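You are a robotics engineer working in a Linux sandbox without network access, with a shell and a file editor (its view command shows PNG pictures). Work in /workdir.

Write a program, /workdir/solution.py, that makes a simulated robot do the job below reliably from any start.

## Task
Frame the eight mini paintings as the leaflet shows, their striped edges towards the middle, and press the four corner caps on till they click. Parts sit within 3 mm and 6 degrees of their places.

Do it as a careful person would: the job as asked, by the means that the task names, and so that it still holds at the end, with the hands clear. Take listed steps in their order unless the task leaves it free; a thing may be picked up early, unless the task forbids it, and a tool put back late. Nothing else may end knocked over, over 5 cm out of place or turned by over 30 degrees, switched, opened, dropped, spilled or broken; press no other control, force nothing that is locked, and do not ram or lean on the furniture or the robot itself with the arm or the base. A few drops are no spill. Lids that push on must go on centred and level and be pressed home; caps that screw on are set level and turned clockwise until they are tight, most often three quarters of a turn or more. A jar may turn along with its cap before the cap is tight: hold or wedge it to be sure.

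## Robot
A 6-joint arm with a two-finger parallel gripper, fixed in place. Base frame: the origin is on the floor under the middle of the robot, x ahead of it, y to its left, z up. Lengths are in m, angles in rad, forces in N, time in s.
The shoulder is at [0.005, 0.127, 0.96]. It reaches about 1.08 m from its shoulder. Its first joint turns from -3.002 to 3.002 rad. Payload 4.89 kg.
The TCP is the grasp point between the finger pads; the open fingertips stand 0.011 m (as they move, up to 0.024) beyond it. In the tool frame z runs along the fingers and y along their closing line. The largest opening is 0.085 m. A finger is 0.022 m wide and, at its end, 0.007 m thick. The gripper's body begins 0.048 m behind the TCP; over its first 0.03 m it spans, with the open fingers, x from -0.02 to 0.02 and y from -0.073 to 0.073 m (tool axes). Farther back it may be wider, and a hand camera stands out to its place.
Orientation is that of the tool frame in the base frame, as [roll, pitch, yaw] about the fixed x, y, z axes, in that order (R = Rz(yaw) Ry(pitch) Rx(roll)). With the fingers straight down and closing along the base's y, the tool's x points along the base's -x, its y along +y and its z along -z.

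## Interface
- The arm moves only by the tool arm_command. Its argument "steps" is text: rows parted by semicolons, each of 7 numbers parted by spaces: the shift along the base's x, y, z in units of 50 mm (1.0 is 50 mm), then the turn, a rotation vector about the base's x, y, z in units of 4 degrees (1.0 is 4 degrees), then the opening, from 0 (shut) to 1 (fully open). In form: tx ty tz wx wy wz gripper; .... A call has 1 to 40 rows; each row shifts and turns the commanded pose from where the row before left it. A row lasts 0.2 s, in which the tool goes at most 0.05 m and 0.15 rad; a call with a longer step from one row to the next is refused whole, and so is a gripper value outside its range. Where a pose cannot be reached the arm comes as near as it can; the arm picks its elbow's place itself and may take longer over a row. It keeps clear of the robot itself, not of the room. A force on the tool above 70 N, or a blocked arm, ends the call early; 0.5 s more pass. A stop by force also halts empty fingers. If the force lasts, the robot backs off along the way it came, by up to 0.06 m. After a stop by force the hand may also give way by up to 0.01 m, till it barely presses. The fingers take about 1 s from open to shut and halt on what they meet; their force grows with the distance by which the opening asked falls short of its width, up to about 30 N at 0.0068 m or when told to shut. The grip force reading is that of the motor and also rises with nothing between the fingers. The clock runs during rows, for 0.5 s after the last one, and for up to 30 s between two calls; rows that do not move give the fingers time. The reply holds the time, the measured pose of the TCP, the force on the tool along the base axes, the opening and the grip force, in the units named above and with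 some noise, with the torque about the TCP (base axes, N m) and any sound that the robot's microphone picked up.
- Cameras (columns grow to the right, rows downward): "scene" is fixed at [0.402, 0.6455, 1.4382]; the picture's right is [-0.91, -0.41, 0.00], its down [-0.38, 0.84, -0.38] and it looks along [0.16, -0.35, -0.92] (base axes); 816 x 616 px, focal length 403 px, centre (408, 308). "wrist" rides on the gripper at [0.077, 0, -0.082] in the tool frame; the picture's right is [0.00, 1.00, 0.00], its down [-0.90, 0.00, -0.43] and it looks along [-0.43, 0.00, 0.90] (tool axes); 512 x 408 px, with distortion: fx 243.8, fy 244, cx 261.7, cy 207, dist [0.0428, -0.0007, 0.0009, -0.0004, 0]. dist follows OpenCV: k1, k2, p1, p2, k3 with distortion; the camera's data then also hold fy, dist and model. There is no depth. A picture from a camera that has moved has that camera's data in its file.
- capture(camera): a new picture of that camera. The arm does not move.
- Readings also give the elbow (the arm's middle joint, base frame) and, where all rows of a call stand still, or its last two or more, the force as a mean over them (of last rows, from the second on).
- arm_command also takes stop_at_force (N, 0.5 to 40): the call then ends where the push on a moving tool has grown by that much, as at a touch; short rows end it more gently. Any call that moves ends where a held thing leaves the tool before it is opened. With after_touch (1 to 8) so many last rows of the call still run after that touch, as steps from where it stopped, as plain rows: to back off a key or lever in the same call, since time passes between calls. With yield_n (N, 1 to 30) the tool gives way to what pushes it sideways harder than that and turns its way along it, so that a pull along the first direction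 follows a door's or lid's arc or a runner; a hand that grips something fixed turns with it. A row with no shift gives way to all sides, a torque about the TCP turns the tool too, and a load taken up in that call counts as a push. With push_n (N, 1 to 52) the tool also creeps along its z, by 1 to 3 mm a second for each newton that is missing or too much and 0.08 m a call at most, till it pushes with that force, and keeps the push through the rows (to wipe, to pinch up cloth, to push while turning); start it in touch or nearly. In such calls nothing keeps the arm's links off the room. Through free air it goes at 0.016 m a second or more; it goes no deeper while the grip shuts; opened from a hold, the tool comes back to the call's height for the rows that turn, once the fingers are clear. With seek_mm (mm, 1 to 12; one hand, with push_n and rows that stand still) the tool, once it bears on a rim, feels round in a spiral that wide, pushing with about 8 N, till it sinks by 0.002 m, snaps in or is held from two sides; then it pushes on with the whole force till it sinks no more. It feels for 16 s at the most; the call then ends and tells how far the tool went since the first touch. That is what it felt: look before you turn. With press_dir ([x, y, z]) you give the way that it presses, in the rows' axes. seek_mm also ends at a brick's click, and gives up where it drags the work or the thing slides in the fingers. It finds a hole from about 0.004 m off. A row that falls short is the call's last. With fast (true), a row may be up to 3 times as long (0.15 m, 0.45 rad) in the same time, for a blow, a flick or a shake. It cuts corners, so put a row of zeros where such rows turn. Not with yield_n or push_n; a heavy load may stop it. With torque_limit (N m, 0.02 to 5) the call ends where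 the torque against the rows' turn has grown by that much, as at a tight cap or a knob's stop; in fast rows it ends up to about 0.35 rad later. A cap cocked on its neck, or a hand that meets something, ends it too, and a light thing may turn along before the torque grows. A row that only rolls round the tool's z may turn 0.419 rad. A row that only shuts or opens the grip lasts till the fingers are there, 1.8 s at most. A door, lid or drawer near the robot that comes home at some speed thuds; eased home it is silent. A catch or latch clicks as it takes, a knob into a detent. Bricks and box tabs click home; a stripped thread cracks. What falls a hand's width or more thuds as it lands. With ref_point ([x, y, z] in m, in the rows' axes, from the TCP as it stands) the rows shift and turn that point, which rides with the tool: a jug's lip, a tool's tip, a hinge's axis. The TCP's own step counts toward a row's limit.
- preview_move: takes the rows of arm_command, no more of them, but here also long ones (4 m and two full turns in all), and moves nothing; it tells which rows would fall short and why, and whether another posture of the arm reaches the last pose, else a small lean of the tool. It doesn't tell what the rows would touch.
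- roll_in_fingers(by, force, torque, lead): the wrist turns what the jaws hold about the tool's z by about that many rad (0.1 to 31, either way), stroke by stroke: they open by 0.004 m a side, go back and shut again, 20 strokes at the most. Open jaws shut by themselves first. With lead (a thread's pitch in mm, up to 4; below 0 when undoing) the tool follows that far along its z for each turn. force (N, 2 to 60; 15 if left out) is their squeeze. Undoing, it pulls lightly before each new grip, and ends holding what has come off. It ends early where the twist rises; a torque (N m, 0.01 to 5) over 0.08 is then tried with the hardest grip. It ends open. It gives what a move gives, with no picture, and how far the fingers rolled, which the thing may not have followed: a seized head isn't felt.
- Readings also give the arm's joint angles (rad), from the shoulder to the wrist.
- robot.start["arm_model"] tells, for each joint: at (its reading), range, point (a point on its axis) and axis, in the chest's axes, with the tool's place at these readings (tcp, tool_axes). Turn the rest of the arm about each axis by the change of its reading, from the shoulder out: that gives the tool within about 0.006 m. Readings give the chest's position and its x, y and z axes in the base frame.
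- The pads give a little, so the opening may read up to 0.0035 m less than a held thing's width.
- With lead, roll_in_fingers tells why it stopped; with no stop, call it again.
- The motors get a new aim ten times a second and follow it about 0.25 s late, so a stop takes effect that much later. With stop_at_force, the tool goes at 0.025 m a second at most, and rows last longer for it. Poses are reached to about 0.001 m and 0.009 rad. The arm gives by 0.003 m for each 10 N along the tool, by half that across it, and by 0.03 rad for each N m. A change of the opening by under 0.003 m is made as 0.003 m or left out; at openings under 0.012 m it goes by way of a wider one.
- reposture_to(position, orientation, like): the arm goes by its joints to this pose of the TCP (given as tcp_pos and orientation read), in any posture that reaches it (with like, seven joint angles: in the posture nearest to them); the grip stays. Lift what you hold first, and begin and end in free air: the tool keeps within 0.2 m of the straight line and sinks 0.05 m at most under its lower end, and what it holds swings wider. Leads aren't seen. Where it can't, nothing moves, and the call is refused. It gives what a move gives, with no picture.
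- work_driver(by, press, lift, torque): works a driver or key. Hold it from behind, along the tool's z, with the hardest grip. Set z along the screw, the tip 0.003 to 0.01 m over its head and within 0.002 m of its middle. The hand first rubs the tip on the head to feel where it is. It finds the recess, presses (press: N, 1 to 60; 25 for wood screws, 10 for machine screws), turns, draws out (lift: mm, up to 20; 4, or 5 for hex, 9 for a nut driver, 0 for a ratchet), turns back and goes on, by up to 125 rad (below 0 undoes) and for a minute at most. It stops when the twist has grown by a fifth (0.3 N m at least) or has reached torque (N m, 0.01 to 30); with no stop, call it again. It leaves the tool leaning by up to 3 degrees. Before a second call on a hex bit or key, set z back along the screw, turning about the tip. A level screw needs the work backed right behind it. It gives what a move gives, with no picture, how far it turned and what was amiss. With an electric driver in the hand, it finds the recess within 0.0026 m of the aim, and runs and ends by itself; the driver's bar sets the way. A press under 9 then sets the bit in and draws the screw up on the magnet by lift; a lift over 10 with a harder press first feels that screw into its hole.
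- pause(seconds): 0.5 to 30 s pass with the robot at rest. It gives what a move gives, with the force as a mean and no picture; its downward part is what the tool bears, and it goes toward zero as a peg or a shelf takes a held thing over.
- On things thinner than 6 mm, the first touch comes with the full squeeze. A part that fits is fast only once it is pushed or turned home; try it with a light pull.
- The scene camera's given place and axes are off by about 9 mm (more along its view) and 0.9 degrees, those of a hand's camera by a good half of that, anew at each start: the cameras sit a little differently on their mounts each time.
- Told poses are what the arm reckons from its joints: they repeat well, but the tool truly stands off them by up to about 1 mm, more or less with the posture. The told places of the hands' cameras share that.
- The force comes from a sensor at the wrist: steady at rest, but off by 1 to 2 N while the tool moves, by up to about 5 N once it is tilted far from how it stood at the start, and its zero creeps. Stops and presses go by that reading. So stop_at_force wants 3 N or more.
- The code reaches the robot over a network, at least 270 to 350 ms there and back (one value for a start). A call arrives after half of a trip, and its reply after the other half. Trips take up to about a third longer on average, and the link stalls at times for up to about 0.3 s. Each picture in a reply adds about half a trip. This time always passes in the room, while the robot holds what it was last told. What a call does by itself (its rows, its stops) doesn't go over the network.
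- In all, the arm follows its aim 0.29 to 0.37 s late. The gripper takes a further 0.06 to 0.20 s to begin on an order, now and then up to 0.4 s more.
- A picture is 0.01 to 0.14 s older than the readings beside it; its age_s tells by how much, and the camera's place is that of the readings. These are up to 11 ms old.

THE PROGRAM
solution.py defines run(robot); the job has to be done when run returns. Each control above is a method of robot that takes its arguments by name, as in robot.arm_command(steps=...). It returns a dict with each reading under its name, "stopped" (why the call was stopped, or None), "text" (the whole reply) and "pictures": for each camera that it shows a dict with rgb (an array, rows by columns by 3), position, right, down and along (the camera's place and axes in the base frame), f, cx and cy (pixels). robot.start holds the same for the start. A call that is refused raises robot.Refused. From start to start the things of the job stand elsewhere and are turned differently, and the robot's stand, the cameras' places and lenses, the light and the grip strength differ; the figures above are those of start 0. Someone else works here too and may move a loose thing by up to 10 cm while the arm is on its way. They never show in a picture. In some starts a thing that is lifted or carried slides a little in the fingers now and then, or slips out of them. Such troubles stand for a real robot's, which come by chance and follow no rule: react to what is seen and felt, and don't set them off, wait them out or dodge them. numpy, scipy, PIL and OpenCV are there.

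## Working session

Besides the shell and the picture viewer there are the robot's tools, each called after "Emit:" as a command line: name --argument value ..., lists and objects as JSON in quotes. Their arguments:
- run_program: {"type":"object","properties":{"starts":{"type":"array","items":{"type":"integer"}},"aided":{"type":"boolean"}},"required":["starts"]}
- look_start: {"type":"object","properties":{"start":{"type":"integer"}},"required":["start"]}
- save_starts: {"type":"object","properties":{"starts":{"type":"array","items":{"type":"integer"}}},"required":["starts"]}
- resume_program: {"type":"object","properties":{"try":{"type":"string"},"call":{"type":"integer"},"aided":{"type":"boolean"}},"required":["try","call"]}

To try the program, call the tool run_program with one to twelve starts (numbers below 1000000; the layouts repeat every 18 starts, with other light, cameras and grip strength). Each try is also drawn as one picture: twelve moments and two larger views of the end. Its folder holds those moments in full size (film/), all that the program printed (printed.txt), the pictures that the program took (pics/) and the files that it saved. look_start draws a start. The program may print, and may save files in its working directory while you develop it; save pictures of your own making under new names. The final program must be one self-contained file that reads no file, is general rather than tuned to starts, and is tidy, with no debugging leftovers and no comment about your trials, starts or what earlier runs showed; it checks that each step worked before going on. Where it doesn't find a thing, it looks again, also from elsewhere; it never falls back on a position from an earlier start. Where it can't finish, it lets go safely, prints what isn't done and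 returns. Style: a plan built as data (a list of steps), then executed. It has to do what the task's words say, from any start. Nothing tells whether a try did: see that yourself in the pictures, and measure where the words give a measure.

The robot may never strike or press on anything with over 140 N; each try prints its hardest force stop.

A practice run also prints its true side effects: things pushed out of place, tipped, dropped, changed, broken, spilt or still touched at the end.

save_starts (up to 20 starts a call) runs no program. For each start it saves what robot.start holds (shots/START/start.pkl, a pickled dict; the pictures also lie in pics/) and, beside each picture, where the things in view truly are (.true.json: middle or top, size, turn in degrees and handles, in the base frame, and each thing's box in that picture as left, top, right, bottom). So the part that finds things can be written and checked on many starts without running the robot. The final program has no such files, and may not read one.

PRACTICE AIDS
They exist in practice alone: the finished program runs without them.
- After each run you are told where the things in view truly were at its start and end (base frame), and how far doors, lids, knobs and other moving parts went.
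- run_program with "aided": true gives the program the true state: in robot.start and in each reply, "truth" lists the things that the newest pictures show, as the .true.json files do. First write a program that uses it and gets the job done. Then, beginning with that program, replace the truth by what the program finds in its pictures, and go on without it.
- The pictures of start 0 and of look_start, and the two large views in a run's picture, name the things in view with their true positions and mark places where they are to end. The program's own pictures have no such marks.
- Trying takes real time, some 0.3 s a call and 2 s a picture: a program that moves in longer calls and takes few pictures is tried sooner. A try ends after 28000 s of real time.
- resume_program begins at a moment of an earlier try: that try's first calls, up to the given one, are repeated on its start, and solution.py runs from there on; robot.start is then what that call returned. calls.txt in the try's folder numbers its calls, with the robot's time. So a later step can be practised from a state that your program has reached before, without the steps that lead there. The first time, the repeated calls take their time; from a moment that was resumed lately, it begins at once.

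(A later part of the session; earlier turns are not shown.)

```bash
cd /workdir && ls && wc -l src/*.py dev/* && cat dev/build.sh && cat src/10_geometry.py src/20_hand.py src/30_view.py
```

```text
__pycache__
data
dev
pics
runs
shots
solution.py
src
start0
tmp
    89 src/10_geometry.py
    83 src/20_hand.py
   266 src/30_view.py
    58 src/35_map.py
   225 src/45_parts.py
   135 src/47_board.py
    87 src/50_arm.py
    93 src/55_ground.py
   127 src/60_grasps.py
   335 src/70_job.py
    37 src/80_plan.py
    43 dev/base.py
     2 dev/build.sh
     8 dev/cal.py
    19 dev/e1.py
    27 dev/e2.py
    42 dev/e3.py
    11 dev/e3b.py
    28 dev/e4.py
    22 dev/e5.py
    13 dev/e6.py
    41 dev/fitgeo.py
    43 dev/g0.py
    34 dev/g2.py
    28 dev/lib.py
    10 dev/mont.py
    86 dev/old_board.py
     3 dev/quiet.py
     6 dev/rec.py
    26 dev/replay.py
    11 dev/slides.py
     2 dev/sum.sh
    72 dev/trace.py
  2112 total
#!/bin/bash
cd /workdir; cat src/*.py "$@" > solution.py; python3 -m py_compile solution.py
"""Frames eight mini paintings: paintings on the pads, rails on the pegs, caps pressed on.

Poses are 4 x 4 matrices in the base frame. Lengths are in metres, angles in degrees.
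"""
from dataclasses import dataclass, field
from functools import cached_property
from itertools import product

import cv2
import numpy as np
from numpy.linalg import inv, norm
from scipy.spatial.transform import Rotation

MM = 0.001
UP = np.array([0.0, 0.0, 1.0])


class Trouble(Exception):
    """A step did not work out; the message says why, and a lost part was last at the given pose."""

    def __init__(self, message, lost_at=None):
        super().__init__(message)
        self.lost_at = lost_at


class Missing(Exception):
    """A thing was not found, even after looking again from elsewhere."""


# ---------------------------------------------------------------- geometry

def pose(axes=np.eye(3), place=(0, 0, 0)):
    matrix = np.eye(4)
    matrix[:3, :3], matrix[:3, 3] = axes, place
    return matrix


def shift(x=0.0, y=0.0, z=0.0):
    return pose(place=(x, y, z))


def nudge(step):
    """The pose for a shift and a rotation vector (rad), six numbers in all."""
    return pose(cv2.Rodrigues(np.array(step[3:6], float))[0], step[:3])


def as_step(matrix):
    return np.r_[matrix[:3, 3], Rotation.from_matrix(matrix[:3, :3]).as_rotvec()]


def turn(axis, degrees):
    step = np.zeros(6)
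    step[3 + "xyz".index(axis)] = np.radians(degrees)
    return nudge(step)


def apply(matrix, points):
    return np.asarray(points) @ matrix[:3, :3].T + matrix[:3, 3]


def unit(vector):
    return vector / np.maximum(norm(vector, axis=-1, keepdims=True), 1e-12)


def heading(vector):
    return np.degrees(np.arctan2(vector[1], vector[0]))


def angle_between(a, b):
    return np.degrees(np.arccos(np.clip(unit(a) @ unit(b), -1, 1)))


def wrap(degrees, period=360):
    return (degrees + period / 2) % period - period / 2


def level(place, yaw):
    return shift(*place) @ turn("z", yaw)


def box(xs, ys, zs):
    """Corners of a box whose limits are given in millimetres."""
    return np.array(list(product(xs, ys, zs)), float) * MM


def rings(profile, count=16):
    """Corners of a round body from (radius, height) pairs in millimetres."""
    angles = np.arange(count) * 2 * np.pi / count
    return np.array([(r * np.cos(a), r * np.sin(a), z) for r, z in profile for a in angles]) * MM


# ---------------------------------------------------------------- the robot's shape and reach

WIDEST = 0.085
DOWN = turn("y", 180)
FIRST_AXIS = np.array([0.06, 0.0, 0.96])
HAND_LENGTH, WRIST_LENGTH, WRIST_OFFSET = 0.242, 0.100, 0.134
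SHORTEST_STRETCH, LONGEST_STRETCH, WIDEST_ROLL = 0.17, 0.806, 170


def tip_depth(opening):
    """How far the fingertips stand beyond the TCP."""
    return np.interp(opening, np.linspace(0, WIDEST, 6), [24.0, 24.2, 23.2, 20.6, 16.9, 10.8]) * MM


def hand_outline(opening):
    """Convex solids, in the tool frame, that cover what the wrist camera sees of the hand."""
    half, tip = opening / 2 / MM, tip_depth(opening) / MM
    knuckle = box((-17, 17), (half + 3, half + 24), (tip - 64, tip - 50))
    finger = [box((-11, 11), (half, half + 7.5), (tip - 38, tip)),
              np.vstack([box((-8, 8), (half + 4, half + 14), (tip - 5,)),
                         box((-13, 13), (half + 1, half + 21), (tip - 52, tip - 40))]),
              np.vstack([knuckle, box((-18, 18), (14, 66), (-90, -72))])]
    return finger + [s * [1, -1, 1] for s in finger] + [box((-30, 32), (-38, 38), (-85, -64))]


def finger_probes(opening):
    """Points on the ends of the fingers, in the tool frame."""
    half, tip = opening / 2 / MM, tip_depth(opening) / MM
    finger = np.vstack([box((-11, 0, 11), (half + 1, half + 7), (tip,)),
                        box((-8, 0, 8), (half + 14,), (tip - 6,))])
    return np.vstack([finger, finger * [1, -1, 1]])


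BODY_PROBES = np.vstack([box((-20, 20), (-66, -40, 40, 66), (-72,)),
                         box((60, 96), (-22, 0, 22), (-73, -100)),
                         rings([(45, -95), (50, -140), (55, -190), (60, -242)], 8)])


def wrist_axes(place, along):
    """The axes of the fourth and fifth joint for a tool at this place that points this way."""
    outer = place - HAND_LENGTH * along - FIRST_AXIS
    bearing = np.arctan2(outer[1], outer[0]) - np.arcsin(min(WRIST_OFFSET / np.hypot(*outer[:2]), 1))
    sin, cos = np.sin(bearing), np.cos(bearing)
    fifth = np.array([-along[2] * cos, -along[2] * sin, along[0] * cos + along[1] * sin])
    return np.array([-sin, cos, 0.0]), fifth / norm(fifth)


def roll_of(tool):
    """The angle of the last joint."""
    fifth = wrist_axes(tool[:3, 3], tool[:3, 2])[1]
    return np.degrees(np.arctan2(fifth @ tool[:3, 1], -fifth @ tool[:3, 0]))


def tool_at(place, along, roll):
    fifth = wrist_axes(place, along)[1]
    return pose(np.column_stack([-fifth, np.cross(fifth, along), along]), place) @ turn("z", roll)


def wrist_joints(tool):
    """The middles of the wrist's joints, from the hand towards the elbow."""
    fourth, fifth = wrist_axes(tool[:3, 3], tool[:3, 2])
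    return tool[:3, 3] - np.cumsum([HAND_LENGTH * tool[:3, 2], WRIST_LENGTH * fifth, WRIST_OFFSET * fourth], 0)


def reachable(tool):
    stretch = norm(wrist_joints(tool)[2] - FIRST_AXIS)
    return SHORTEST_STRETCH < stretch < LONGEST_STRETCH and abs(roll_of(tool)) < WIDEST_ROLL


def body_probes(tool):
    """Points on the gripper's body, the camera and the underside of the wrist."""
    return np.vstack([apply(tool, BODY_PROBES), wrist_joints(tool) - 0.08 * UP])


def between(start, end, share):
    """A pose on a way on which the last joint turns evenly and the arm is never overstretched."""
    place, along, roll = (a + share * (b - a) for a, b in zip(*((t[:3, 3], t[:3, 2], roll_of(t)) for t in (start, end))))
    tool = tool_at(place, unit(along), roll)
    arm = wrist_joints(tool)[2] - FIRST_AXIS
    excess = norm(arm) - np.clip(norm(arm), SHORTEST_STRETCH, LONGEST_STRETCH + 0.004)
    return shift(*-excess * unit(arm * [1, 1, 0])) @ tool


# ---------------------------------------------------------------- pictures

# Hue from, hue to, saturation from, saturation to; after balancing on the black board.
COLOURS = {
    "blue": (212, 240, 0.3, 1), "teal": (165, 195, 0.25, 1), "green": (90, 130, 0.25, 1),
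    "yellow": (46, 68, 0.45, 1), "purple": (258, 290, 0.2, 1), "pink": (295, 343, 0.09, 1),
    "red": (347, 369, 0.35, 1), "orange": (24, 40, 0.5, 1), "navy": (205, 250, 0.16, 1),
    "rail": (12, 30, 0.2, 0.6), "copper": (10, 29, 0.45, 1), "wood": (30, 48, 0.22, 0.5),
    "grey": (0, 360, 0, 0.17),
}
PAINTS = ("blue", "teal", "green", "yellow", "purple", "pink", "red", "orange")
PART_COLOURS = PAINTS + ("navy", "rail", "copper")


@dataclass
class Eye:
    """What is known of a camera beyond its own data."""
    fix: np.ndarray = field(default_factory=lambda: np.eye(4))
    mount: np.ndarray = None
    zoom: float = 1.0
    balance: np.ndarray = field(default_factory=lambda: np.ones(3, np.float32))


@dataclass
class Gaze:
    """How to look at a place: from how far, and at what angles from the tool's z the camera has it."""
    distance: float
    ahead: float = 12
    aside: float = 0
    yaw: float = 0
    bank: float = 0


def sample(image, pixels, mode=cv2.INTER_LINEAR):
    grid = np.clip(pixels, -9, 9999).astype(np.float32).reshape(-1, pixels.shape[-2], 2)
    values = cv2.remap(image, grid, None, mode, borderMode=cv2.BORDER_REPLICATE)
    return values.reshape(pixels.shape[:-1] + image.shape[2:])


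class View:
    """One picture with its camera."""

    def __init__(self, picture, eye, opening=None):
        axes = np.column_stack([picture["right"], picture["down"], picture["along"]])
        self.told = pose(Rotation.from_matrix(axes).as_matrix(), picture["position"])
        self.eye, self.opening, self.masks = eye, opening, {}
        self.rgb = cv2.GaussianBlur(np.asarray(picture["rgb"], np.float32), (0, 0), 0.7)
        self.shape = self.rgb.shape[:2]
        self.focal = np.array([picture["f"], picture.get("fy", picture["f"])])
        self.centre = np.array([picture["cx"], picture["cy"]]) - 0.5
        self.lens = np.array(picture.get("dist", np.zeros(5)), float)

    @property
    def camera(self):
        return self.told @ self.eye.fix

    @property
    def tool(self):
        return self.told @ inv(self.eye.mount)

    def distort(self, flat):
        k1, k2, p1, p2, k3 = self.lens
        x, y = flat[..., 0], flat[..., 1]
        r = np.minimum(x * x + y * y, 6.0)
        gain = 1 + r * (k1 + r * (k2 + r * k3))
        return np.stack([x * gain + 2 * p1 * x * y + p2 * (r + 2 * x * x),
                         y * gain + 2 * p2 * x * y + p1 * (r + 2 * y * y)], -1)

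    def flatten(self, points):
        camera = self.camera
        local = (np.asarray(points) - camera[:3, 3]) @ camera[:3, :3]
        return local[..., :2] / np.maximum(local[..., 2:], 0.01)

    def project(self, points):
        return self.distort(self.flatten(points)) * self.focal * self.eye.zoom + self.centre

    def rays(self, pixels):
        goal = (np.asarray(pixels, float) - self.centre) / (self.focal * self.eye.zoom)
        flat = goal.copy()
        for _ in range(8):
            flat += goal - self.distort(flat)
        return np.concatenate([flat, np.ones_like(flat[..., :1])], -1) @ self.camera[:3, :3].T

    def ground(self, pixels, height):
        """Where the pixels' rays meet a level plane."""
        rays, origin = self.rays(pixels), self.camera[:3, 3]
        return origin + rays * (height - origin[2]) / np.minimum(rays[..., 2:], -0.05)

    def cover(self, solids, grow=0):
        """Mask of the pixels that these convex solids cover."""
        mask = np.zeros(self.shape, np.uint8)
        for corners in solids:
            pixels = np.round(np.clip(self.project(corners), -4000, 4000) * 16).astype(np.int32)
            cv2.fillConvexPoly(mask, cv2.convexHull(pixels), 1, shift=4)
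        if grow:
            kernel = np.ones((2 * abs(grow) + 1,) * 2, np.uint8)
            mask = (cv2.dilate if grow > 0 else cv2.erode)(mask, kernel)
        return mask

    def open_area(self, margin):
        """Mask of the pixels that the hand does not hide."""
        mask = np.zeros(self.shape, np.uint8)
        mask[5:-3, 3:-3] = 1
        if self.opening is not None:
            tool = self.tool
            mask[self.cover([apply(tool, s) for s in hand_outline(self.opening)], margin) > 0] = 0
        return mask

    @cached_property
    def clear(self):
        return self.open_area(2)

    @cached_property
    def hsv(self):
        balanced = np.minimum(self.rgb * self.eye.balance, 252 * self.eye.balance.min())
        return cv2.cvtColor(balanced / 255, cv2.COLOR_RGB2HSV)

    @cached_property
    def redness(self):
        return self.rgb @ (self.eye.balance * np.float32([1, -1.15, 0]))

    def shows(self, *colours):
        """An image that is 1 where the picture has one of these colours and 0 elsewhere."""
        if colours not in self.masks:
            hue, saturation = self.hsv[..., 0], self.hsv[..., 1]
            mask = np.zeros(self.shape, bool)
            for first, last, palest, richest in (COLOURS[name] for name in colours):
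                mask |= ((hue - first) % 360 <= last - first) & (saturation >= palest) & (saturation <= richest)
            self.masks[colours] = cv2.GaussianBlur((mask * self.clear).astype(np.float32), (0, 0), 0.8)
        return self.masks[colours]

    def read(self, image, points):
        return sample(image, self.project(points))

    def sees(self, points):
        return sample(self.clear, self.project(points), cv2.INTER_NEAREST) > 0


# ---------------------------------------------------------------- fitting outlines

@dataclass
class Edges:
    """Points on a model's edges, their normals in a picture and where the picture has them."""
    view: View
    points: np.ndarray
    normals: np.ndarray
    found: np.ndarray = None
    sought: int = 0

    def only(self, keep):
        return Edges(self.view, self.points[keep], self.normals[keep])

    def misses(self, at):
        return ((self.view.project(apply(at, self.points)) - self.found) * self.normals).sum(1)


def along_lines(view, at, starts, ends, spacing):
    """Edge points on model lines; the normals point to the left of each line in the picture."""
    a, b = view.project(apply(at, starts)), view.project(apply(at, ends))
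    lengths = np.minimum(norm(b - a, axis=1), 800) + 1e-9
    total = np.cumsum(lengths)
    marks = np.arange(min(spacing, total[-1]) / 2, total[-1], spacing)
    line = np.searchsorted(total, marks)
    ways = (ends - starts)[line]
    points = ends[line] - ways * ((total[line] - marks) / lengths[line])[:, None]
    tangents = unit(view.project(apply(at, points + ways * 1e-3)) - view.project(apply(at, points)))
    return Edges(view, points, tangents[:, ::-1] * [1, -1])


def outline(view, at, solids, spacing=3.0):
    """Edge points on the outline of convex solids that together make one thing."""
    hulls = []
    for corners in solids:
        pixels = (view.flatten(apply(at, corners)) * view.focal).astype(np.float32)
        order = cv2.convexHull(pixels, returnPoints=False)[:, 0]
        hulls.append((corners[order], pixels[order]))
    pieces = []
    for corners, own in hulls:
        edges = along_lines(view, at, corners, np.roll(corners, -1, 0), spacing)
        beside = view.flatten(apply(at, edges.points)) * view.focal + edges.normals / 2
        keep = np.ones(len(beside), bool)
        for _, other in hulls:
            if other is not own:
                side = (np.roll(other, -1, 0) - other)[:, ::-1] * [1, -1]
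                keep &= (((beside[:, None] - other) * side).sum(2) > 0).any(1)
        pieces.append(edges.only(keep))
    return joined(pieces)


def box_edges(view, at, corners, spacing=3.0):
    """Edge points on every edge of a box that faces the camera."""
    eye = apply(inv(at), view.camera[:3, 3])
    facing = (eye - corners) * (corners - corners.mean(0)) > 0
    pairs = np.array([(k, k + bit) for axis, bit in enumerate((4, 2, 1)) for k in range(8)
                      if not k & bit and np.delete(facing[k], axis).any()])
    return along_lines(view, at, corners[pairs[:, 0]], corners[pairs[:, 1]], spacing)


def joined(pieces):
    return Edges(pieces[0].view, np.vstack([e.points for e in pieces]),
                 np.vstack([e.normals for e in pieces]))


def within(edges, at, mask):
    if not len(edges.points):
        return edges
    return edges.only(sample(mask, edges.view.project(apply(at, edges.points)), cv2.INTER_NEAREST) > 0)


def search(edges, at, image, reach, least):
    """Finds each edge along its normal: a fall in a grey image, any change in a colour one."""
    if not len(edges.points):
        return Edges(edges.view, edges.points, edges.normals, np.zeros((0, 2)))
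    pixels = edges.view.project(apply(at, edges.points))
    offsets = np.arange(-reach - 1, reach + 1.01, 0.5)
    lines = pixels[:, None] + offsets[:, None] * edges.normals[:, None]
    aside = edges.normals[:, None, ::-1] * [1, -1]
    profile = sum(sample(image, lines + k * aside, cv2.INTER_CUBIC) for k in (-1, 0, 1)) / 3
    fall = profile[:, :-2] - profile[:, 2:]
    fall = norm(fall, axis=2) if fall.ndim == 3 else fall
    before, here, after = fall[:, :-2], fall[:, 1:-1], fall[:, 2:]
    offsets = offsets[2:-2]
    merit = here * ((here >= before) & (here >= after) & (here > least))
    best = np.argmax(merit * np.exp(-0.5 * (offsets / reach) ** 2), 1)
    pick = np.arange(len(best)), best
    bend = np.minimum(before[pick] - 2 * here[pick] + after[pick], -1e-9)
    offset = offsets[best] + 0.25 * (before[pick] - after[pick]) / bend
    found, keep = pixels + offset[:, None] * edges.normals, merit[pick] > 0
    return Edges(edges.view, edges.points[keep], edges.normals[keep], found[keep], len(keep))


def agreement(seen, at):
    """About the share of the edge points sought that the pictures have within a pixel."""
    return sum(np.exp(-0.5 * edges.misses(at) ** 2).sum() for edges in seen) / max(sum(e.sought for e in seen), 12)


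def minimise(misses, start, spread, scale, rounds=3):
    """Robust Gauss-Newton steps; spread is how far each unknown may lie from zero."""
    x, spread = np.array(start, float), np.array(spread, float)
    free = np.flatnonzero(spread)
    for _ in range(rounds):
        base = misses(x)
        slopes = np.column_stack([(misses(x + 1e-5 * np.eye(len(x))[k]) - base) / 1e-5 for k in free])
        step = np.zeros(len(free))
        for _ in range(4):
            weighted = slopes.T / (1 + ((base + slopes @ step) / scale) ** 2)
            step = -np.linalg.solve(weighted @ slopes + np.diag(spread[free] ** -2.0),
                                    weighted @ base + x[free] / spread[free] ** 2)
        x[free] += step
    return x


def fit(find_edges, guess, spread, reaches):
    """Moves a pose till the edges that find_edges(pose, reach) gives lie on the model."""
    x = np.zeros(6)
    for reach in reaches:
        seen = find_edges(guess @ nudge(x), reach)

        def misses(step):
            at = guess @ nudge(step)
            return np.concatenate([edges.misses(at) for edges in seen])

        x = minimise(misses, x, spread, 0.1 + reach / 4, 2)
    return guess @ nudge(x)
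```

```bash
cd /workdir && cat src/35_map.py src/45_parts.py
```

```text
# ---------------------------------------------------------------- the table from above

class Map:
    """Pictures laid onto a level grid round a place; its rows run along x."""

    def __init__(self, views, middle, half, cell=0.002):
        self.views, self.cell = views, cell
        xs, ys = (m + np.arange(-h, h + cell / 2, cell) for m, h in zip(middle, half))
        self.points = np.stack(np.meshgrid(xs, ys, [middle[2]], indexing="ij"), -1)[:, :, 0]
        self.pixels = [view.project(self.points) for view in views]
        self.weights = [sample(view.clear, pixels, cv2.INTER_NEAREST)
                        * unit(self.points - view.camera[:3, 3])[..., 2] ** 4
                        for view, pixels in zip(views, self.pixels)]

    def blend(self, image_of):
        total = sum(sample(image_of(view), pixels) * weight
                    for view, pixels, weight in zip(self.views, self.pixels, self.weights))
        return (total / (sum(self.weights) + 1e-30)).astype(np.float32)

    def shows(self, *colours, without=(), instead=0.0):
        """The share of the pictures that have these colours; some solids are painted over."""
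        return self.blend(lambda view: np.where(view.cover(without, 2), np.float32(instead), view.shows(*colours)))

    def stencil(self, half, yaw=0):
        """The x and y, in millimetres, of a square of cells in a frame that is turned by yaw."""
        span = np.arange(-int(half / self.cell), int(half / self.cell) + 1) * self.cell / MM
        local = np.stack(np.meshgrid(span, span, indexing="ij"), -1) @ turn("z", yaw)[:2, :2]
        return local[..., 0], local[..., 1]

    def cells(self, points):
        return ((points[..., :2] - self.points[0, 0, :2]) / self.cell)[..., ::-1]

    def read(self, layer, points):
        return sample(layer, self.cells(points))

    def peaks(self, scores, yaws, least, apart):
        """Poses where the score, given for each yaw, is higher than all round; the best first."""
        best, found = np.max(scores, 0), []
        while best.max() > least and len(found) < 8:
            cell = np.unravel_index(best.argmax(), best.shape)
            found.append(level(self.points[cell], yaws[np.argmax([score[cell] for score in scores])]))
            best[(abs(apply(inv(found[-1]), self.points))[..., :2] < apart).all(2)] = -np.inf
        return found


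def mean_over(layer, inside, around, penalty):
    """For each cell, the layer's mean over one stencil less a multiple of that over another."""
    kernel = inside / inside.sum() - penalty * around / around.sum()
    return cv2.filter2D(layer, -1, kernel.astype(np.float32), borderType=cv2.BORDER_CONSTANT)


def crossing(origins, rays):
    """The point nearest to several rays, and how far the worst of them passes by it."""
    across = [np.eye(3) - np.outer(ray, ray) for ray in unit(np.array(rays))]
    point = np.linalg.lstsq(sum(across), sum(a @ o for a, o in zip(across, origins)), rcond=None)[0]
    return point, max(norm(a @ (point - o)) for a, o in zip(across, origins))


# ---------------------------------------------------------------- the loose parts
# A part's frame lies in its middle, with z up as it sits in the finished picture frame.

LEVEL = [0.005] * 3 + [0, 0, 0.1]
LOOSE = [0.005] * 3 + [0.1] * 3


@dataclass
class Fit:
    """A pose and the share of the model's edges that the pictures bear out."""
    at: np.ndarray
    share: float


def best_fit(fits, favourite=None, bonus=0.04):
    best = max(fits, key=lambda f: f.share)
    return favourite if favourite and favourite.share + bonus > best.share else best


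class Kind:
    """What the parts of one kind look like and how they are handled."""
    name: str
    size: np.ndarray
    solids: list            # convex pieces of the part
    colours: tuple
    turns: tuple            # turns about its z that leave it the same
    offsets: dict           # how far from its middle it may be gripped, with the cost of each
    bite: float             # how far below its top the fingertips go
    entry: float            # how far above its seat it meets the pad or the pegs
    top_edges = np.zeros((0, 2, 3))     # the two ends of each edge that stands out once it is fitted
    tipping = "y", 75       # the tool axis and the angle by which it is tipped onto another face

    def placed(self, at):
        return [apply(at, solid) for solid in self.solids]

    def probes(self):
        x, y, z = self.size / 2 / MM
        return box(np.linspace(-x, x, int(x / 12) + 2), np.linspace(-y, y, int(y / 12) + 2), (-z, z))

    def facing(self, at):
        """The tool's yaw for close-up pictures."""
        return heading(at[:3, 3] - FIRST_AXIS)

    def right_way(self, views, at):
        """Whether the part at a pose has the right face up, where its outline does not tell."""
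        return True

    def fitted(self, views, guess, spread, reaches, hidden=()):
        masks = [view.clear * (1 - view.cover(hidden, 1)) for view in views]

        def edges(at, reach):
            return [e for view, mask in zip(views, masks) for e in self.edges(view, at, reach, mask)]

        at = fit(edges, guess, spread, reaches)
        return Fit(at, agreement(edges(at, 2), at))

    def levelled(self, views, rough):
        """The rough pose moved to the height at which the pictures agree best on the part's colour."""
        def accord(at):
            area = Map(views, at[:3, 3], [min(self.size[0], 0.04) + 0.012] * 2)
            share = area.shows(*self.colours)
            return (share ** 2).sum() / (share.sum() + 1) - 0.5 * abs(at[2, 3] - rough[2, 3])

        sight = rough[:3, 3] - np.mean([view.camera[:3, 3] for view in views], 0)
        return max((shift(*sight / sight[2] * rise * MM) @ rough for rise in range(-12, 46, 3)), key=accord)


class Painting(Kind):
    """Its stripes run along the edge at -x."""
    size = np.array([51, 51, 16]) * MM
    solids = [box((-25.4, 25.4), (-25.4, 25.4), (-8, 8))]
    top_edges = box((-14, 25.4), (-25.4, 25.4), (8,))[[[0, 2], [2, 3], [3, 1]]]
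    turns, offsets, bite, entry = (0,), {0: 0, -0.012: 3, 0.012: 3}, 0.0085, 0.0105
    gazes = Gaze(0.19, ahead=2, aside=-22), Gaze(0.19, ahead=8, aside=20), Gaze(0.19, ahead=27, aside=-8)

    def __init__(self, colour):
        self.colours, self.name = (colour,), f"{colour} painting"

    def spot(self, area, without):
        radius = np.hypot(*area.stencil(0.056))
        paint = area.shows(*self.colours, without=without)
        return area.peaks([mean_over(paint, np.maximum(27 - radius, 0), abs(radius - 48) < 7, 1.0)], [0], 0.25, 0.05)

    def stripe_match(self, view, poses):
        """From 0 to 2.5: how well the picture has the colour field, white line and navy band at each pose."""
        def read(image, xs):
            points = box(xs, np.linspace(-23, 23, 9), (8,))
            return view.read(image, points @ poses[:, :3, :3].transpose(0, 2, 1) + poses[:, None, :3, 3])

        pale = view.rgb.min(2)
        copper, white, navy = (read(pale, [x]) for x in (-10, -14, -20))
        line = np.clip((white - np.maximum(copper, navy)) / (white + 10), -0.1, 0.25).mean(1) * 4
        paint = read(view.shows(*self.colours), np.linspace(-4, 23, 6)).mean(1)
        return line + paint + read(view.shows("navy", "grey"), (-19, -23)).mean(1) / 2

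    def right_way(self, views, at):
        return max(self.stripe_match(view, at[None])[0] for view in views) > 1.5

    def edges(self, view, at, reach, mask):
        return [search(within(box_edges(view, at, self.solids[0]), at, mask), at, view.rgb, reach, 5)]

    def guesses(self, views, rough):
        """Level poses to start from: face up if the stripes show, else face down or on edge."""
        shifts = np.array([shift(x * MM, y * MM, -0.005) for x in range(-19, 6, 2) for y in range(-12, 13, 3)])
        poses = np.vstack([level(rough[:3, 3], yaw) @ shifts for yaw in range(0, 360, 6)])
        match = np.array([self.stripe_match(view, poses) for view in views])
        clearest, best = np.unravel_index(match.argmax(), match.shape)
        if match.max() < 1.7:
            return [level(rough[:3, 3] - 0.006 * UP, yaw) @ turn("y", 180) for yaw in range(0, 90, 18)] + \
                   [level(rough[:3, 3], yaw) @ turn("y", 90) for yaw in range(0, 180, 15)]
        sight = unit((poses[best] - views[clearest].camera)[:3, 3])
        poses = np.array([shift(*sight * depth * MM) @ poses[best] @ shift(y=y * MM)
                          for depth in range(-16, 17, 2) for y in range(-4, 5)])
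        best = poses[sum(self.stripe_match(view, poses) for view in views).argmax()]
        return [shift(z=z) @ best for z in (0, -0.004, 0.004)]

    def colour_at(self, views, at):
        """The paint at a pose, judged by its richest pixels, since glare pales and shifts it."""
        def amount(colour):
            return sum((view.shows(colour) * view.hsv[..., 1] ** 3)[view.cover([painted], -1) > 0].sum() for view in views)

        painted = apply(at, box((-6, 25), (-25, 25), (-8, 8)))
        return max(PAINTS + ("wood", "rail"), key=amount)

    def measure(self, views, rough):
        flat = best_fit(self.fitted(views, guess, [*LEVEL[:3], *0.1 * abs(guess[2, :3]).round()], (6, 4, 3, 2, 2))
                        for guess in self.guesses(views, rough))
        found = flat if flat.share > 0.88 else best_fit(
            [self.fitted(views, flat.at @ turn("z", way) @ turn("x", 13) @ turn("z", -way), LOOSE, (4, 3, 2, 2))
             for way in range(0, 360, 45)], flat)
        poses = np.array([found.at @ turn("x", a) @ turn("z", b) for a in (0, 180) for b in range(0, 360, 90)])
        facing = np.array([poses[:, :3, 2] @ unit((view.camera - found.at)[:3, 3]) for view in views])
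        match = (np.array([self.stripe_match(view, poses) for view in views]) * (facing > 0.15)).max(0)
        at = poses[match.argmax() if match.max() > 1.6 else facing.max(0).argmin()]
        return Fit(at, found.share * (self.colour_at(views, at) in self.colours))


class Rail(Kind):
    """It runs along x and ends in two tongues of half its height, each with a hole."""
    colours, turns, bite, tipping = ("rail",), (0, 180), 0.012, ("x", 58)

    def __init__(self, name, length, tongue, offsets):
        self.name, self.size, self.tongue, self.offsets = name, np.array([length, 20, 20]) * MM, tongue, offsets
        self.end, self.entry = length / 2, (18 - tongue[0]) * MM
        self.solids = [box((-self.end, self.end), (-10, 10), tongue),
                       box((20.5 - self.end, self.end - 20.5), (-10, 10), (-tongue[1], -tongue[0]))]
        self.top_edges = box((22 - self.end, self.end - 22), (-10, 10), (10,))[[[0, 2], [1, 3]]]
        distance = 0.15 + length * MM / 4
        self.gazes = Gaze(distance, ahead=-6), Gaze(distance, ahead=13), Gaze(distance + 0.01, ahead=30)

    def facing(self, at):
        outward = super().facing(at)
        return outward + wrap(heading(at[:3, 0]) + 90 - outward, 180)

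    def spot(self, area, without):
        brown, yaws, scores = area.shows("rail", without=without), range(-90, 90, 3), []
        for yaw in yaws:
            x, y = map(abs, area.stencil(self.end * MM + 0.03, yaw))
            inside = np.clip(self.end + 2 - x, 0, 4) * np.clip(14 - y, 0, 8)
            around = (x < self.end) * (abs(y - 23) < 4) + 6 * (abs(x - self.end - 9) < 6) * (y < 10)
            scores.append(mean_over(brown, inside, around, 1.0))
        return area.peaks(scores, yaws, 0.4, (self.size[0] - 0.02, 0.018))

    def edges(self, view, at, reach, mask):
        rim = within(outline(view, at, self.solids, 2.0), at, mask)
        ends = abs(rim.points[:, 0]) > (self.end - 28) * MM
        found = [search(rim.only(ends | (np.arange(len(ends)) % 6 == 0)), at, view.rgb, reach, 4)]
        eye = apply(inv(at), view.camera[:3, 3])
        for side, (face, radius, outward) in product((1, -1), zip(self.tongue, (4.8, 3.3), (-1, 1))):
            hole = rings([(radius, face)]) + (side * (self.end - 10) * MM, 0, 0)
            if outward * unit(eye - hole[0])[2] > 0.3:
                ring = within(outline(view, at, [hole], 1.0), at, mask)
                found.append(search(ring, at, -view.rgb[..., 0], reach, 3))
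        return found

    def measure(self, views, rough):
        flat = best_fit(self.fitted(views, rough @ shift(x), LEVEL, (7, 4, 3, 2, 2)) for x in (0, -0.008, 0.008))
        if flat.share > 0.88:
            return flat
        return best_fit([self.fitted(views, flat.at @ turn("x", roll), LOOSE, (8, 5, 3, 2, 2))
                         for roll in range(0, 360, 30)], flat)


class Cap(Kind):
    """A copper cylinder with a shallow dome on top and a hole below."""
    name, colours, turns = "corner cap", ("copper",), range(0, 360, 15)
    size = np.array([17, 17, 15]) * MM
    solids = [rings([(8.45, -7.5), (8.45, 5.6), (7.4, 6.7), (4, 7.5)], 24)]
    offsets, bite, entry = {0: 0, -0.005: 4, 0.005: 4}, 0.011, 0.008
    gazes = Gaze(0.17, ahead=0, aside=-22), Gaze(0.17, ahead=8, aside=24), Gaze(0.18, ahead=30, aside=-4)

    def spot(self, area, without):
        radius = np.hypot(*area.stencil(0.026))
        copper = area.shows("copper", without=without)
        return area.peaks([mean_over(copper, np.clip(11 - radius, 0, 4), abs(radius - 19) < 4, 2.5)], [0], 0.2, 0.014)

    def edges(self, view, at, reach, mask):
        return [search(within(outline(view, at, self.solids, 1.5), at, mask), at, view.redness, reach, 4)]

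    def hole_contrast(self, views, at):
        """How much darker than its rim the middle of the lower end is, where a picture has that end."""
        contrasts = []
        for view in views:
            if at[:3, 2] @ unit((at - view.camera)[:3, 3]) > 0.35:
                hole, rim = (np.median(view.read(view.rgb, apply(at, rings([(r, -7.5)])))[:, 0]) for r in (1.6, 6.3))
                contrasts.append(1 - hole / (rim + 1))
        return np.median(contrasts) - 0.2 if contrasts else 0.0

    def measure(self, views, rough):
        fits = [self.fitted(views, rough, [0.005] * 3 + [0] * 3, (6, 4, 3, 2))]
        fits += [self.fitted(views, fits[0].at @ turn("z", yaw) @ turn("y", 90), [0.005] * 3 + [0.3, 0, 0], (4, 3, 2, 2))
                 for yaw in range(0, 180, 30)]
        found = best_fit(fits)
        if found.share < 0.8:
            found = best_fit([self.fitted(views, f.at, [0.005] * 3 + [0.5, 0.5, 0], (3, 3, 2, 2)) for f in fits],
                             found, 0.1)
        ends = [self.fitted(views, found.at @ turn("x", a), [0.005] * 3 + [0] * 3, (2, 2)) for a in (0, 180)]
        return max(ends, key=lambda f: f.share + self.hole_contrast(views, f.at))


LONG_RAIL = Rail("long rail", 320, (-10, 0), {-0.063: 0, -0.08: 6, 0: 25})
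SHORT_RAIL = Rail("short rail", 188, (0, 10), {0: 0, -0.025: 3, -0.05: 8, 0.04: 25})
CAP = Cap()
```

```bash
cd /workdir && cat src/47_board.py src/50_arm.py
```

```text
# ---------------------------------------------------------------- the backing board
# Its frame lies in the middle of its underside, x away from the robot and y to the left.

MAT_HEIGHT, MAT_THICKNESS = 0.75, 0.009
BOARD_TOP, RAIL_TOP, PEG_TOP = 0.018, 0.038, 0.046
PITCH, PEG_X, PEG_Y = 0.066, 0.084, 0.150
LANE_X, LANE_Y = 0.145, 0.215
PAD_PLACES = [(row * PITCH, column * PITCH, 0) for row in (0.5, -0.5) for column in (1.5, 0.5, -0.5, -1.5)]
PEG_PLACES = [(a * PEG_X, b * PEG_Y, 0) for a in (1, -1) for b in (1, -1)]
PLATE = box((-94, 94), (-160, 160), (0, 18))
PADS = [np.vstack([box((-15, 15), (-15, 15), (18, 24)), box((-12.7, 12.7), (-12.7, 12.7), (28.2,))]) + place
        for place in PAD_PLACES]


def peg(place, foot):
    return rings([(3, foot / MM), (3, 44.5), (2.3, 46)]) + place


def spot_board(view, height):
    """The board's rough pose from its eight bright squares on black, or None."""
    area = Map([view], (0.62, 0.25, height + 0.028), (0.5, 0.8), cell=0.005)
    bright = area.blend(lambda v: np.minimum(v.rgb.max(2) + np.ptp(v.rgb, axis=2), 220))
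    yaws, scores = range(-90, 90, 3), []
    for yaw in yaws:
        local = np.stack(area.stencil(0.16, yaw), -1) * MM
        from_pad = abs(local[:, :, None] - np.array(PAD_PLACES)[:, :2]).max(3).min(2)
        pads, gaps = from_pad < 0.014, (from_pad > 0.028) & (abs(local) < (0.072, 0.138)).all(2)
        mean, square = (mean_over(layer, pads | gaps, gaps, 0) for layer in (bright, bright ** 2))
        scores.append(mean_over(bright, pads, gaps, 1) / np.sqrt(np.maximum(square - mean ** 2, 100)) / 2)
    return next((shift(z=-0.028) @ at for at in area.peaks(scores, yaws, 0.68, 0.3)), None)


def one_pad_off(at):
    """A rough pose and its neighbours, which look the same where a picture has only part of the board."""
    return [at @ shift(y=k * PITCH) for k in (0, 1, -1)]


@dataclass(eq=False)
class Seat:
    """Where on the board a part belongs."""
    name: str
    kind: Kind
    at: np.ndarray


class Board:
    """The board and the parts that have been put on it."""

    def __init__(self, at):
        self.at, self.filled = at, []

    def parts(self, colours=None):
        return [solid for seat in self.filled if colours in (None, seat.kind.colours)
                for solid in seat.kind.placed(self.at @ seat.at)]

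    def lookalikes(self, kind):
        """The fitted parts that could be taken for a loose one of this kind."""
        return self.parts(None if kind is CAP else kind.colours)

    def holds(self, kind, at):
        return any(seat.kind is kind and norm((self.at @ seat.at - at)[:3, 3]) < 0.008 for seat in self.filled)

    def way_round(self, start, goal):
        """Places by which a small part gets to a corner without passing over the gaps between the paintings."""
        (x, y, _), (goal_x, goal_y, z) = apply(inv(self.at), [start, goal])
        lane = np.sign(goal_y) * LANE_Y
        way = [(LANE_X, -lane, z), (LANE_X, lane, z), (goal_x, lane, z)]
        if abs(x) < PEG_X + 0.02 and abs(y) < PEG_Y + 0.02:
            return []
        return apply(self.at, way[2:] if y / lane > 0.8 else way[1:] if x > LANE_X else way)

    def top_at(self, place):
        """The height up to which parts cover a place on the board."""
        solids = [apply(inv(self.at), solid) for solid in self.parts()]
        return max([BOARD_TOP] + [s[:, 2].max() for s in solids if (s.min(0) < place)[:2].all()
                                  and (s.max(0) > place)[:2].all()])

    def solids(self):
        return [apply(self.at, s) for s in [PLATE, *PADS, *(peg(p, BOARD_TOP) for p in PEG_PLACES)]] + self.parts()

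    def edge_finder(self, view, hidden=(), margin=4):
        """A function that finds the edges of the bare pads, the pegs, the parts' tops and the rim for a pose."""
        free = view.open_area(margin) * (1 - view.cover([*hidden, *self.parts(CAP.colours)], margin))
        bare = free * (1 - view.cover(self.parts(), 2))
        pads = [pad for pad, place in zip(PADS, PAD_PLACES) if self.top_at(place) == BOARD_TOP]
        pegs = [peg(place, self.top_at(place)) for place in PEG_PLACES if self.top_at(place) < PEG_TOP]
        rails = [apply(s.at, solid) for s in self.filled if isinstance(s.kind, Rail) for solid in s.kind.solids]
        lines = np.array([line for seat in self.filled for line in apply(seat.at, seat.kind.top_edges)])
        red = view.rgb[..., 0].copy()

        def edges(at, reach):
            found = [search(within(outline(view, at, [pad]), at, bare), at, red, reach, 5) for pad in pads]
            found += [search(within(outline(view, at, [p], 1.5), at, free), at, red, min(reach, 5), 5) for p in pegs]
            rims = [outline(view, at, [PLATE * [0.997, 0.998, 1]] + rails, 8.0)]
            if len(lines):
                rims.append(along_lines(view, at, lines[:, 0], lines[:, 1], 6.0))
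            return found + [search(within(joined(rims), at, free), at, view.rgb, reach, 4)]

        return edges

    def fitted(self, views, guess, hidden=(), reaches=(4, 3, 2, 2)):
        """The board's pose, with the share of its edges that would be lost by a shift along x or along y."""
        finders = [self.edge_finder(view, hidden) for view in views]

        def edges(at, reach):
            return [found for finder in finders for found in finder(at, reach)]

        at = fit(edges, guess, [0.003, 0.003, 0, 0, 0, 0.02], reaches)
        here, *beside = (agreement(edges(p, 2), p) for p in (at, at @ shift(x=0.007), at @ shift(y=0.007)))
        return Fit(at, here - max(beside))

    def calibrate(self, views):
        """Finds the wrist camera's true seat together with the board's pose; tells whether that worked."""
        eye, guess, seen = views[0].eye, self.at, []
        for view in views:
            finder, rough = self.edge_finder(view, margin=25), spot_board(view, guess[2, 3])
            nearby = [] if rough is None else [at for at in one_pad_off(rough) if norm((at - guess)[:3, 3]) < 0.03]
            rough = (nearby + [guess])[0]
            seen += finder(fit(finder, rough, [0.02] * 3 + [0.03] * 3, (10, 8, 5, 3)), 2)

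        def misses(x):
            eye.fix, eye.zoom, self.at = nudge(x[:6]), 1 + x[12], guess @ nudge(x[6:12])
            return np.concatenate([edges.misses(self.at) for edges in seen])

        spread = [0.02] * 3 + [0.03] * 3 + [0.1] * 3 + [0, 0, 0.2, 0.001]
        best = minimise(misses, minimise(misses, np.zeros(13), spread, 20.0), spread, 0.5)
        return np.sum(abs(misses(best)) < 1.0) > 0.6 * sum(edges.sought for edges in seen)

    def balance_colours(self, views):
        """Sets the camera's white balance so that the bare board is neutral."""
        spots = apply(self.at, [(x, y, BOARD_TOP) for x in (-0.072, 0.072) for y in np.arange(-0.1, 0.1, 0.002)])
        black = np.vstack([view.read(view.rgb, spots)[view.sees(spots)] for view in views])
        views[0].eye.balance = np.median(black.mean(1, keepdims=True) / (black + 1e-3), 0).astype(np.float32)


# ---------------------------------------------------------------- moving the arm

class Arm:
    """Commands the robot and keeps its latest readings."""

    def __init__(self, robot):
        self.robot, self.eye, self.clicks = robot, Eye(), 0
        self.held, self.in_hand = None, np.eye(4)
        self.note(robot.start)
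        self.opening = min(self.width, WIDEST)
        self.eye.mount = inv(self.tool) @ self.look().told

    @property
    def held_at(self):
        return self.tool @ self.in_hand

    def load(self):
        return self.held.placed(self.held_at) if self.held else []

    def note(self, reply):
        self.stopped, self.width = reply["stopped"], reply["gripper_width"]
        self.tool = pose(Rotation.from_euler("xyz", reply["orientation"]).as_matrix(), reply["tcp_pos"])
        self.clicks += any(sound in str(reply.get("heard")) for sound in ("snap", "click"))
        if self.held and (self.width < 0.01 or "left the tool" in str(self.stopped)):
            self.held = None
            raise Trouble("it slipped out of the fingers", self.held_at)

    def run(self, poses, rests=0, **options):
        """Goes through the poses, one row each; tells whether the move was stopped on the way."""
        poses = list(poses) or [self.tool]
        poses += poses[-1:] * rests
        for first in range(0, len(poses), 40):
            chain, rows = [self.tool] + poses[first:first + 40], []
            for a, b in zip(chain, chain[1:]):
                spin = Rotation.from_matrix(b[:3, :3] @ a[:3, :3].T).as_rotvec()
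                row = *(b[:3, 3] - a[:3, 3]) / 0.05, *np.degrees(spin) / 4, self.opening / WIDEST
                rows.append(" ".join(f"{value:.5f}" for value in row))
            try:
                self.note(self.robot.arm_command(steps=";".join(rows), **options))
            except self.robot.Refused as refusal:
                raise Trouble(f"the robot refused a move: {refusal}") from refusal
            if self.stopped:
                return True
        return False

    def move(self, *goals, stride=0.04, **options):
        """Goes to each goal in turn on a straight line."""
        poses = []
        for start, goal in zip((self.tool,) + goals, goals):
            way = goal[:3, 3] - start[:3, 3]
            spin = as_step(inv(start) @ goal) * [0, 0, 0, 1, 1, 1]
            count = int(max(norm(way) / stride, norm(spin) / 0.14)) + 1
            poses += [shift(*way * k / count) @ start @ nudge(spin * k / count) for k in range(1, count + 1)]
        return self.run(poses, **options)

    def sink(self, height, stride, force):
        """Goes straight down to a height of the TCP, or till it meets this force."""
        return self.move(shift(z=height - self.tool[2, 3]) @ self.tool, stride=stride, stop_at_force=force)

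    def settle(self, goal):
        """Lines the held part up exactly. The arm ignores tiny steps, so each try comes by a detour."""
        probes = apply(self.in_hand, self.held.probes())
        self.move(goal, stride=0.01, rests=1)
        for allowed in np.linspace(0.5, 1.0, 6) * MM:
            if norm((apply(self.tool, probes) - apply(goal, probes))[:, :2], axis=1).max() < allowed:
                return
            aside = shift(*goal[:3, 3] + (0.002, 0.002, 0.004)) @ turn("z", 0.8) @ pose(goal[:3, :3])
            self.move(aside, goal, rests=1)

    def grip(self, opening):
        self.opening = float(np.clip(opening, 0, WIDEST))
        self.run([], rests=2)

    def look(self):
        return View(self.robot.capture(camera="wrist")["pictures"]["wrist"], self.eye, self.width)

    def viewpoints(self, target, gaze, yaw):
        """Tool poses within reach for a gaze at a target, the nearest and most upright first."""
        outward = heading(target - FIRST_AXIS)
        sight = unit(np.array([-np.tan(np.radians(gaze.ahead)), np.tan(np.radians(gaze.aside)), 1]))
        for further, lean in product((0, 0.015, 0.03, 0.06, 0.1, 0.16), (0, 6, -6, 12, -12, 18, 24, 30, 36, 42, 50)):
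            axes = turn("z", outward) @ turn("y", -lean) @ turn("x", gaze.bank) @ turn("z", yaw + gaze.yaw - outward)
            tool = shift(*target) @ axes @ DOWN @ shift(*-self.eye.mount[:3, 3] - (gaze.distance + further) * sight)
            if reachable(tool):
                yield tool
```

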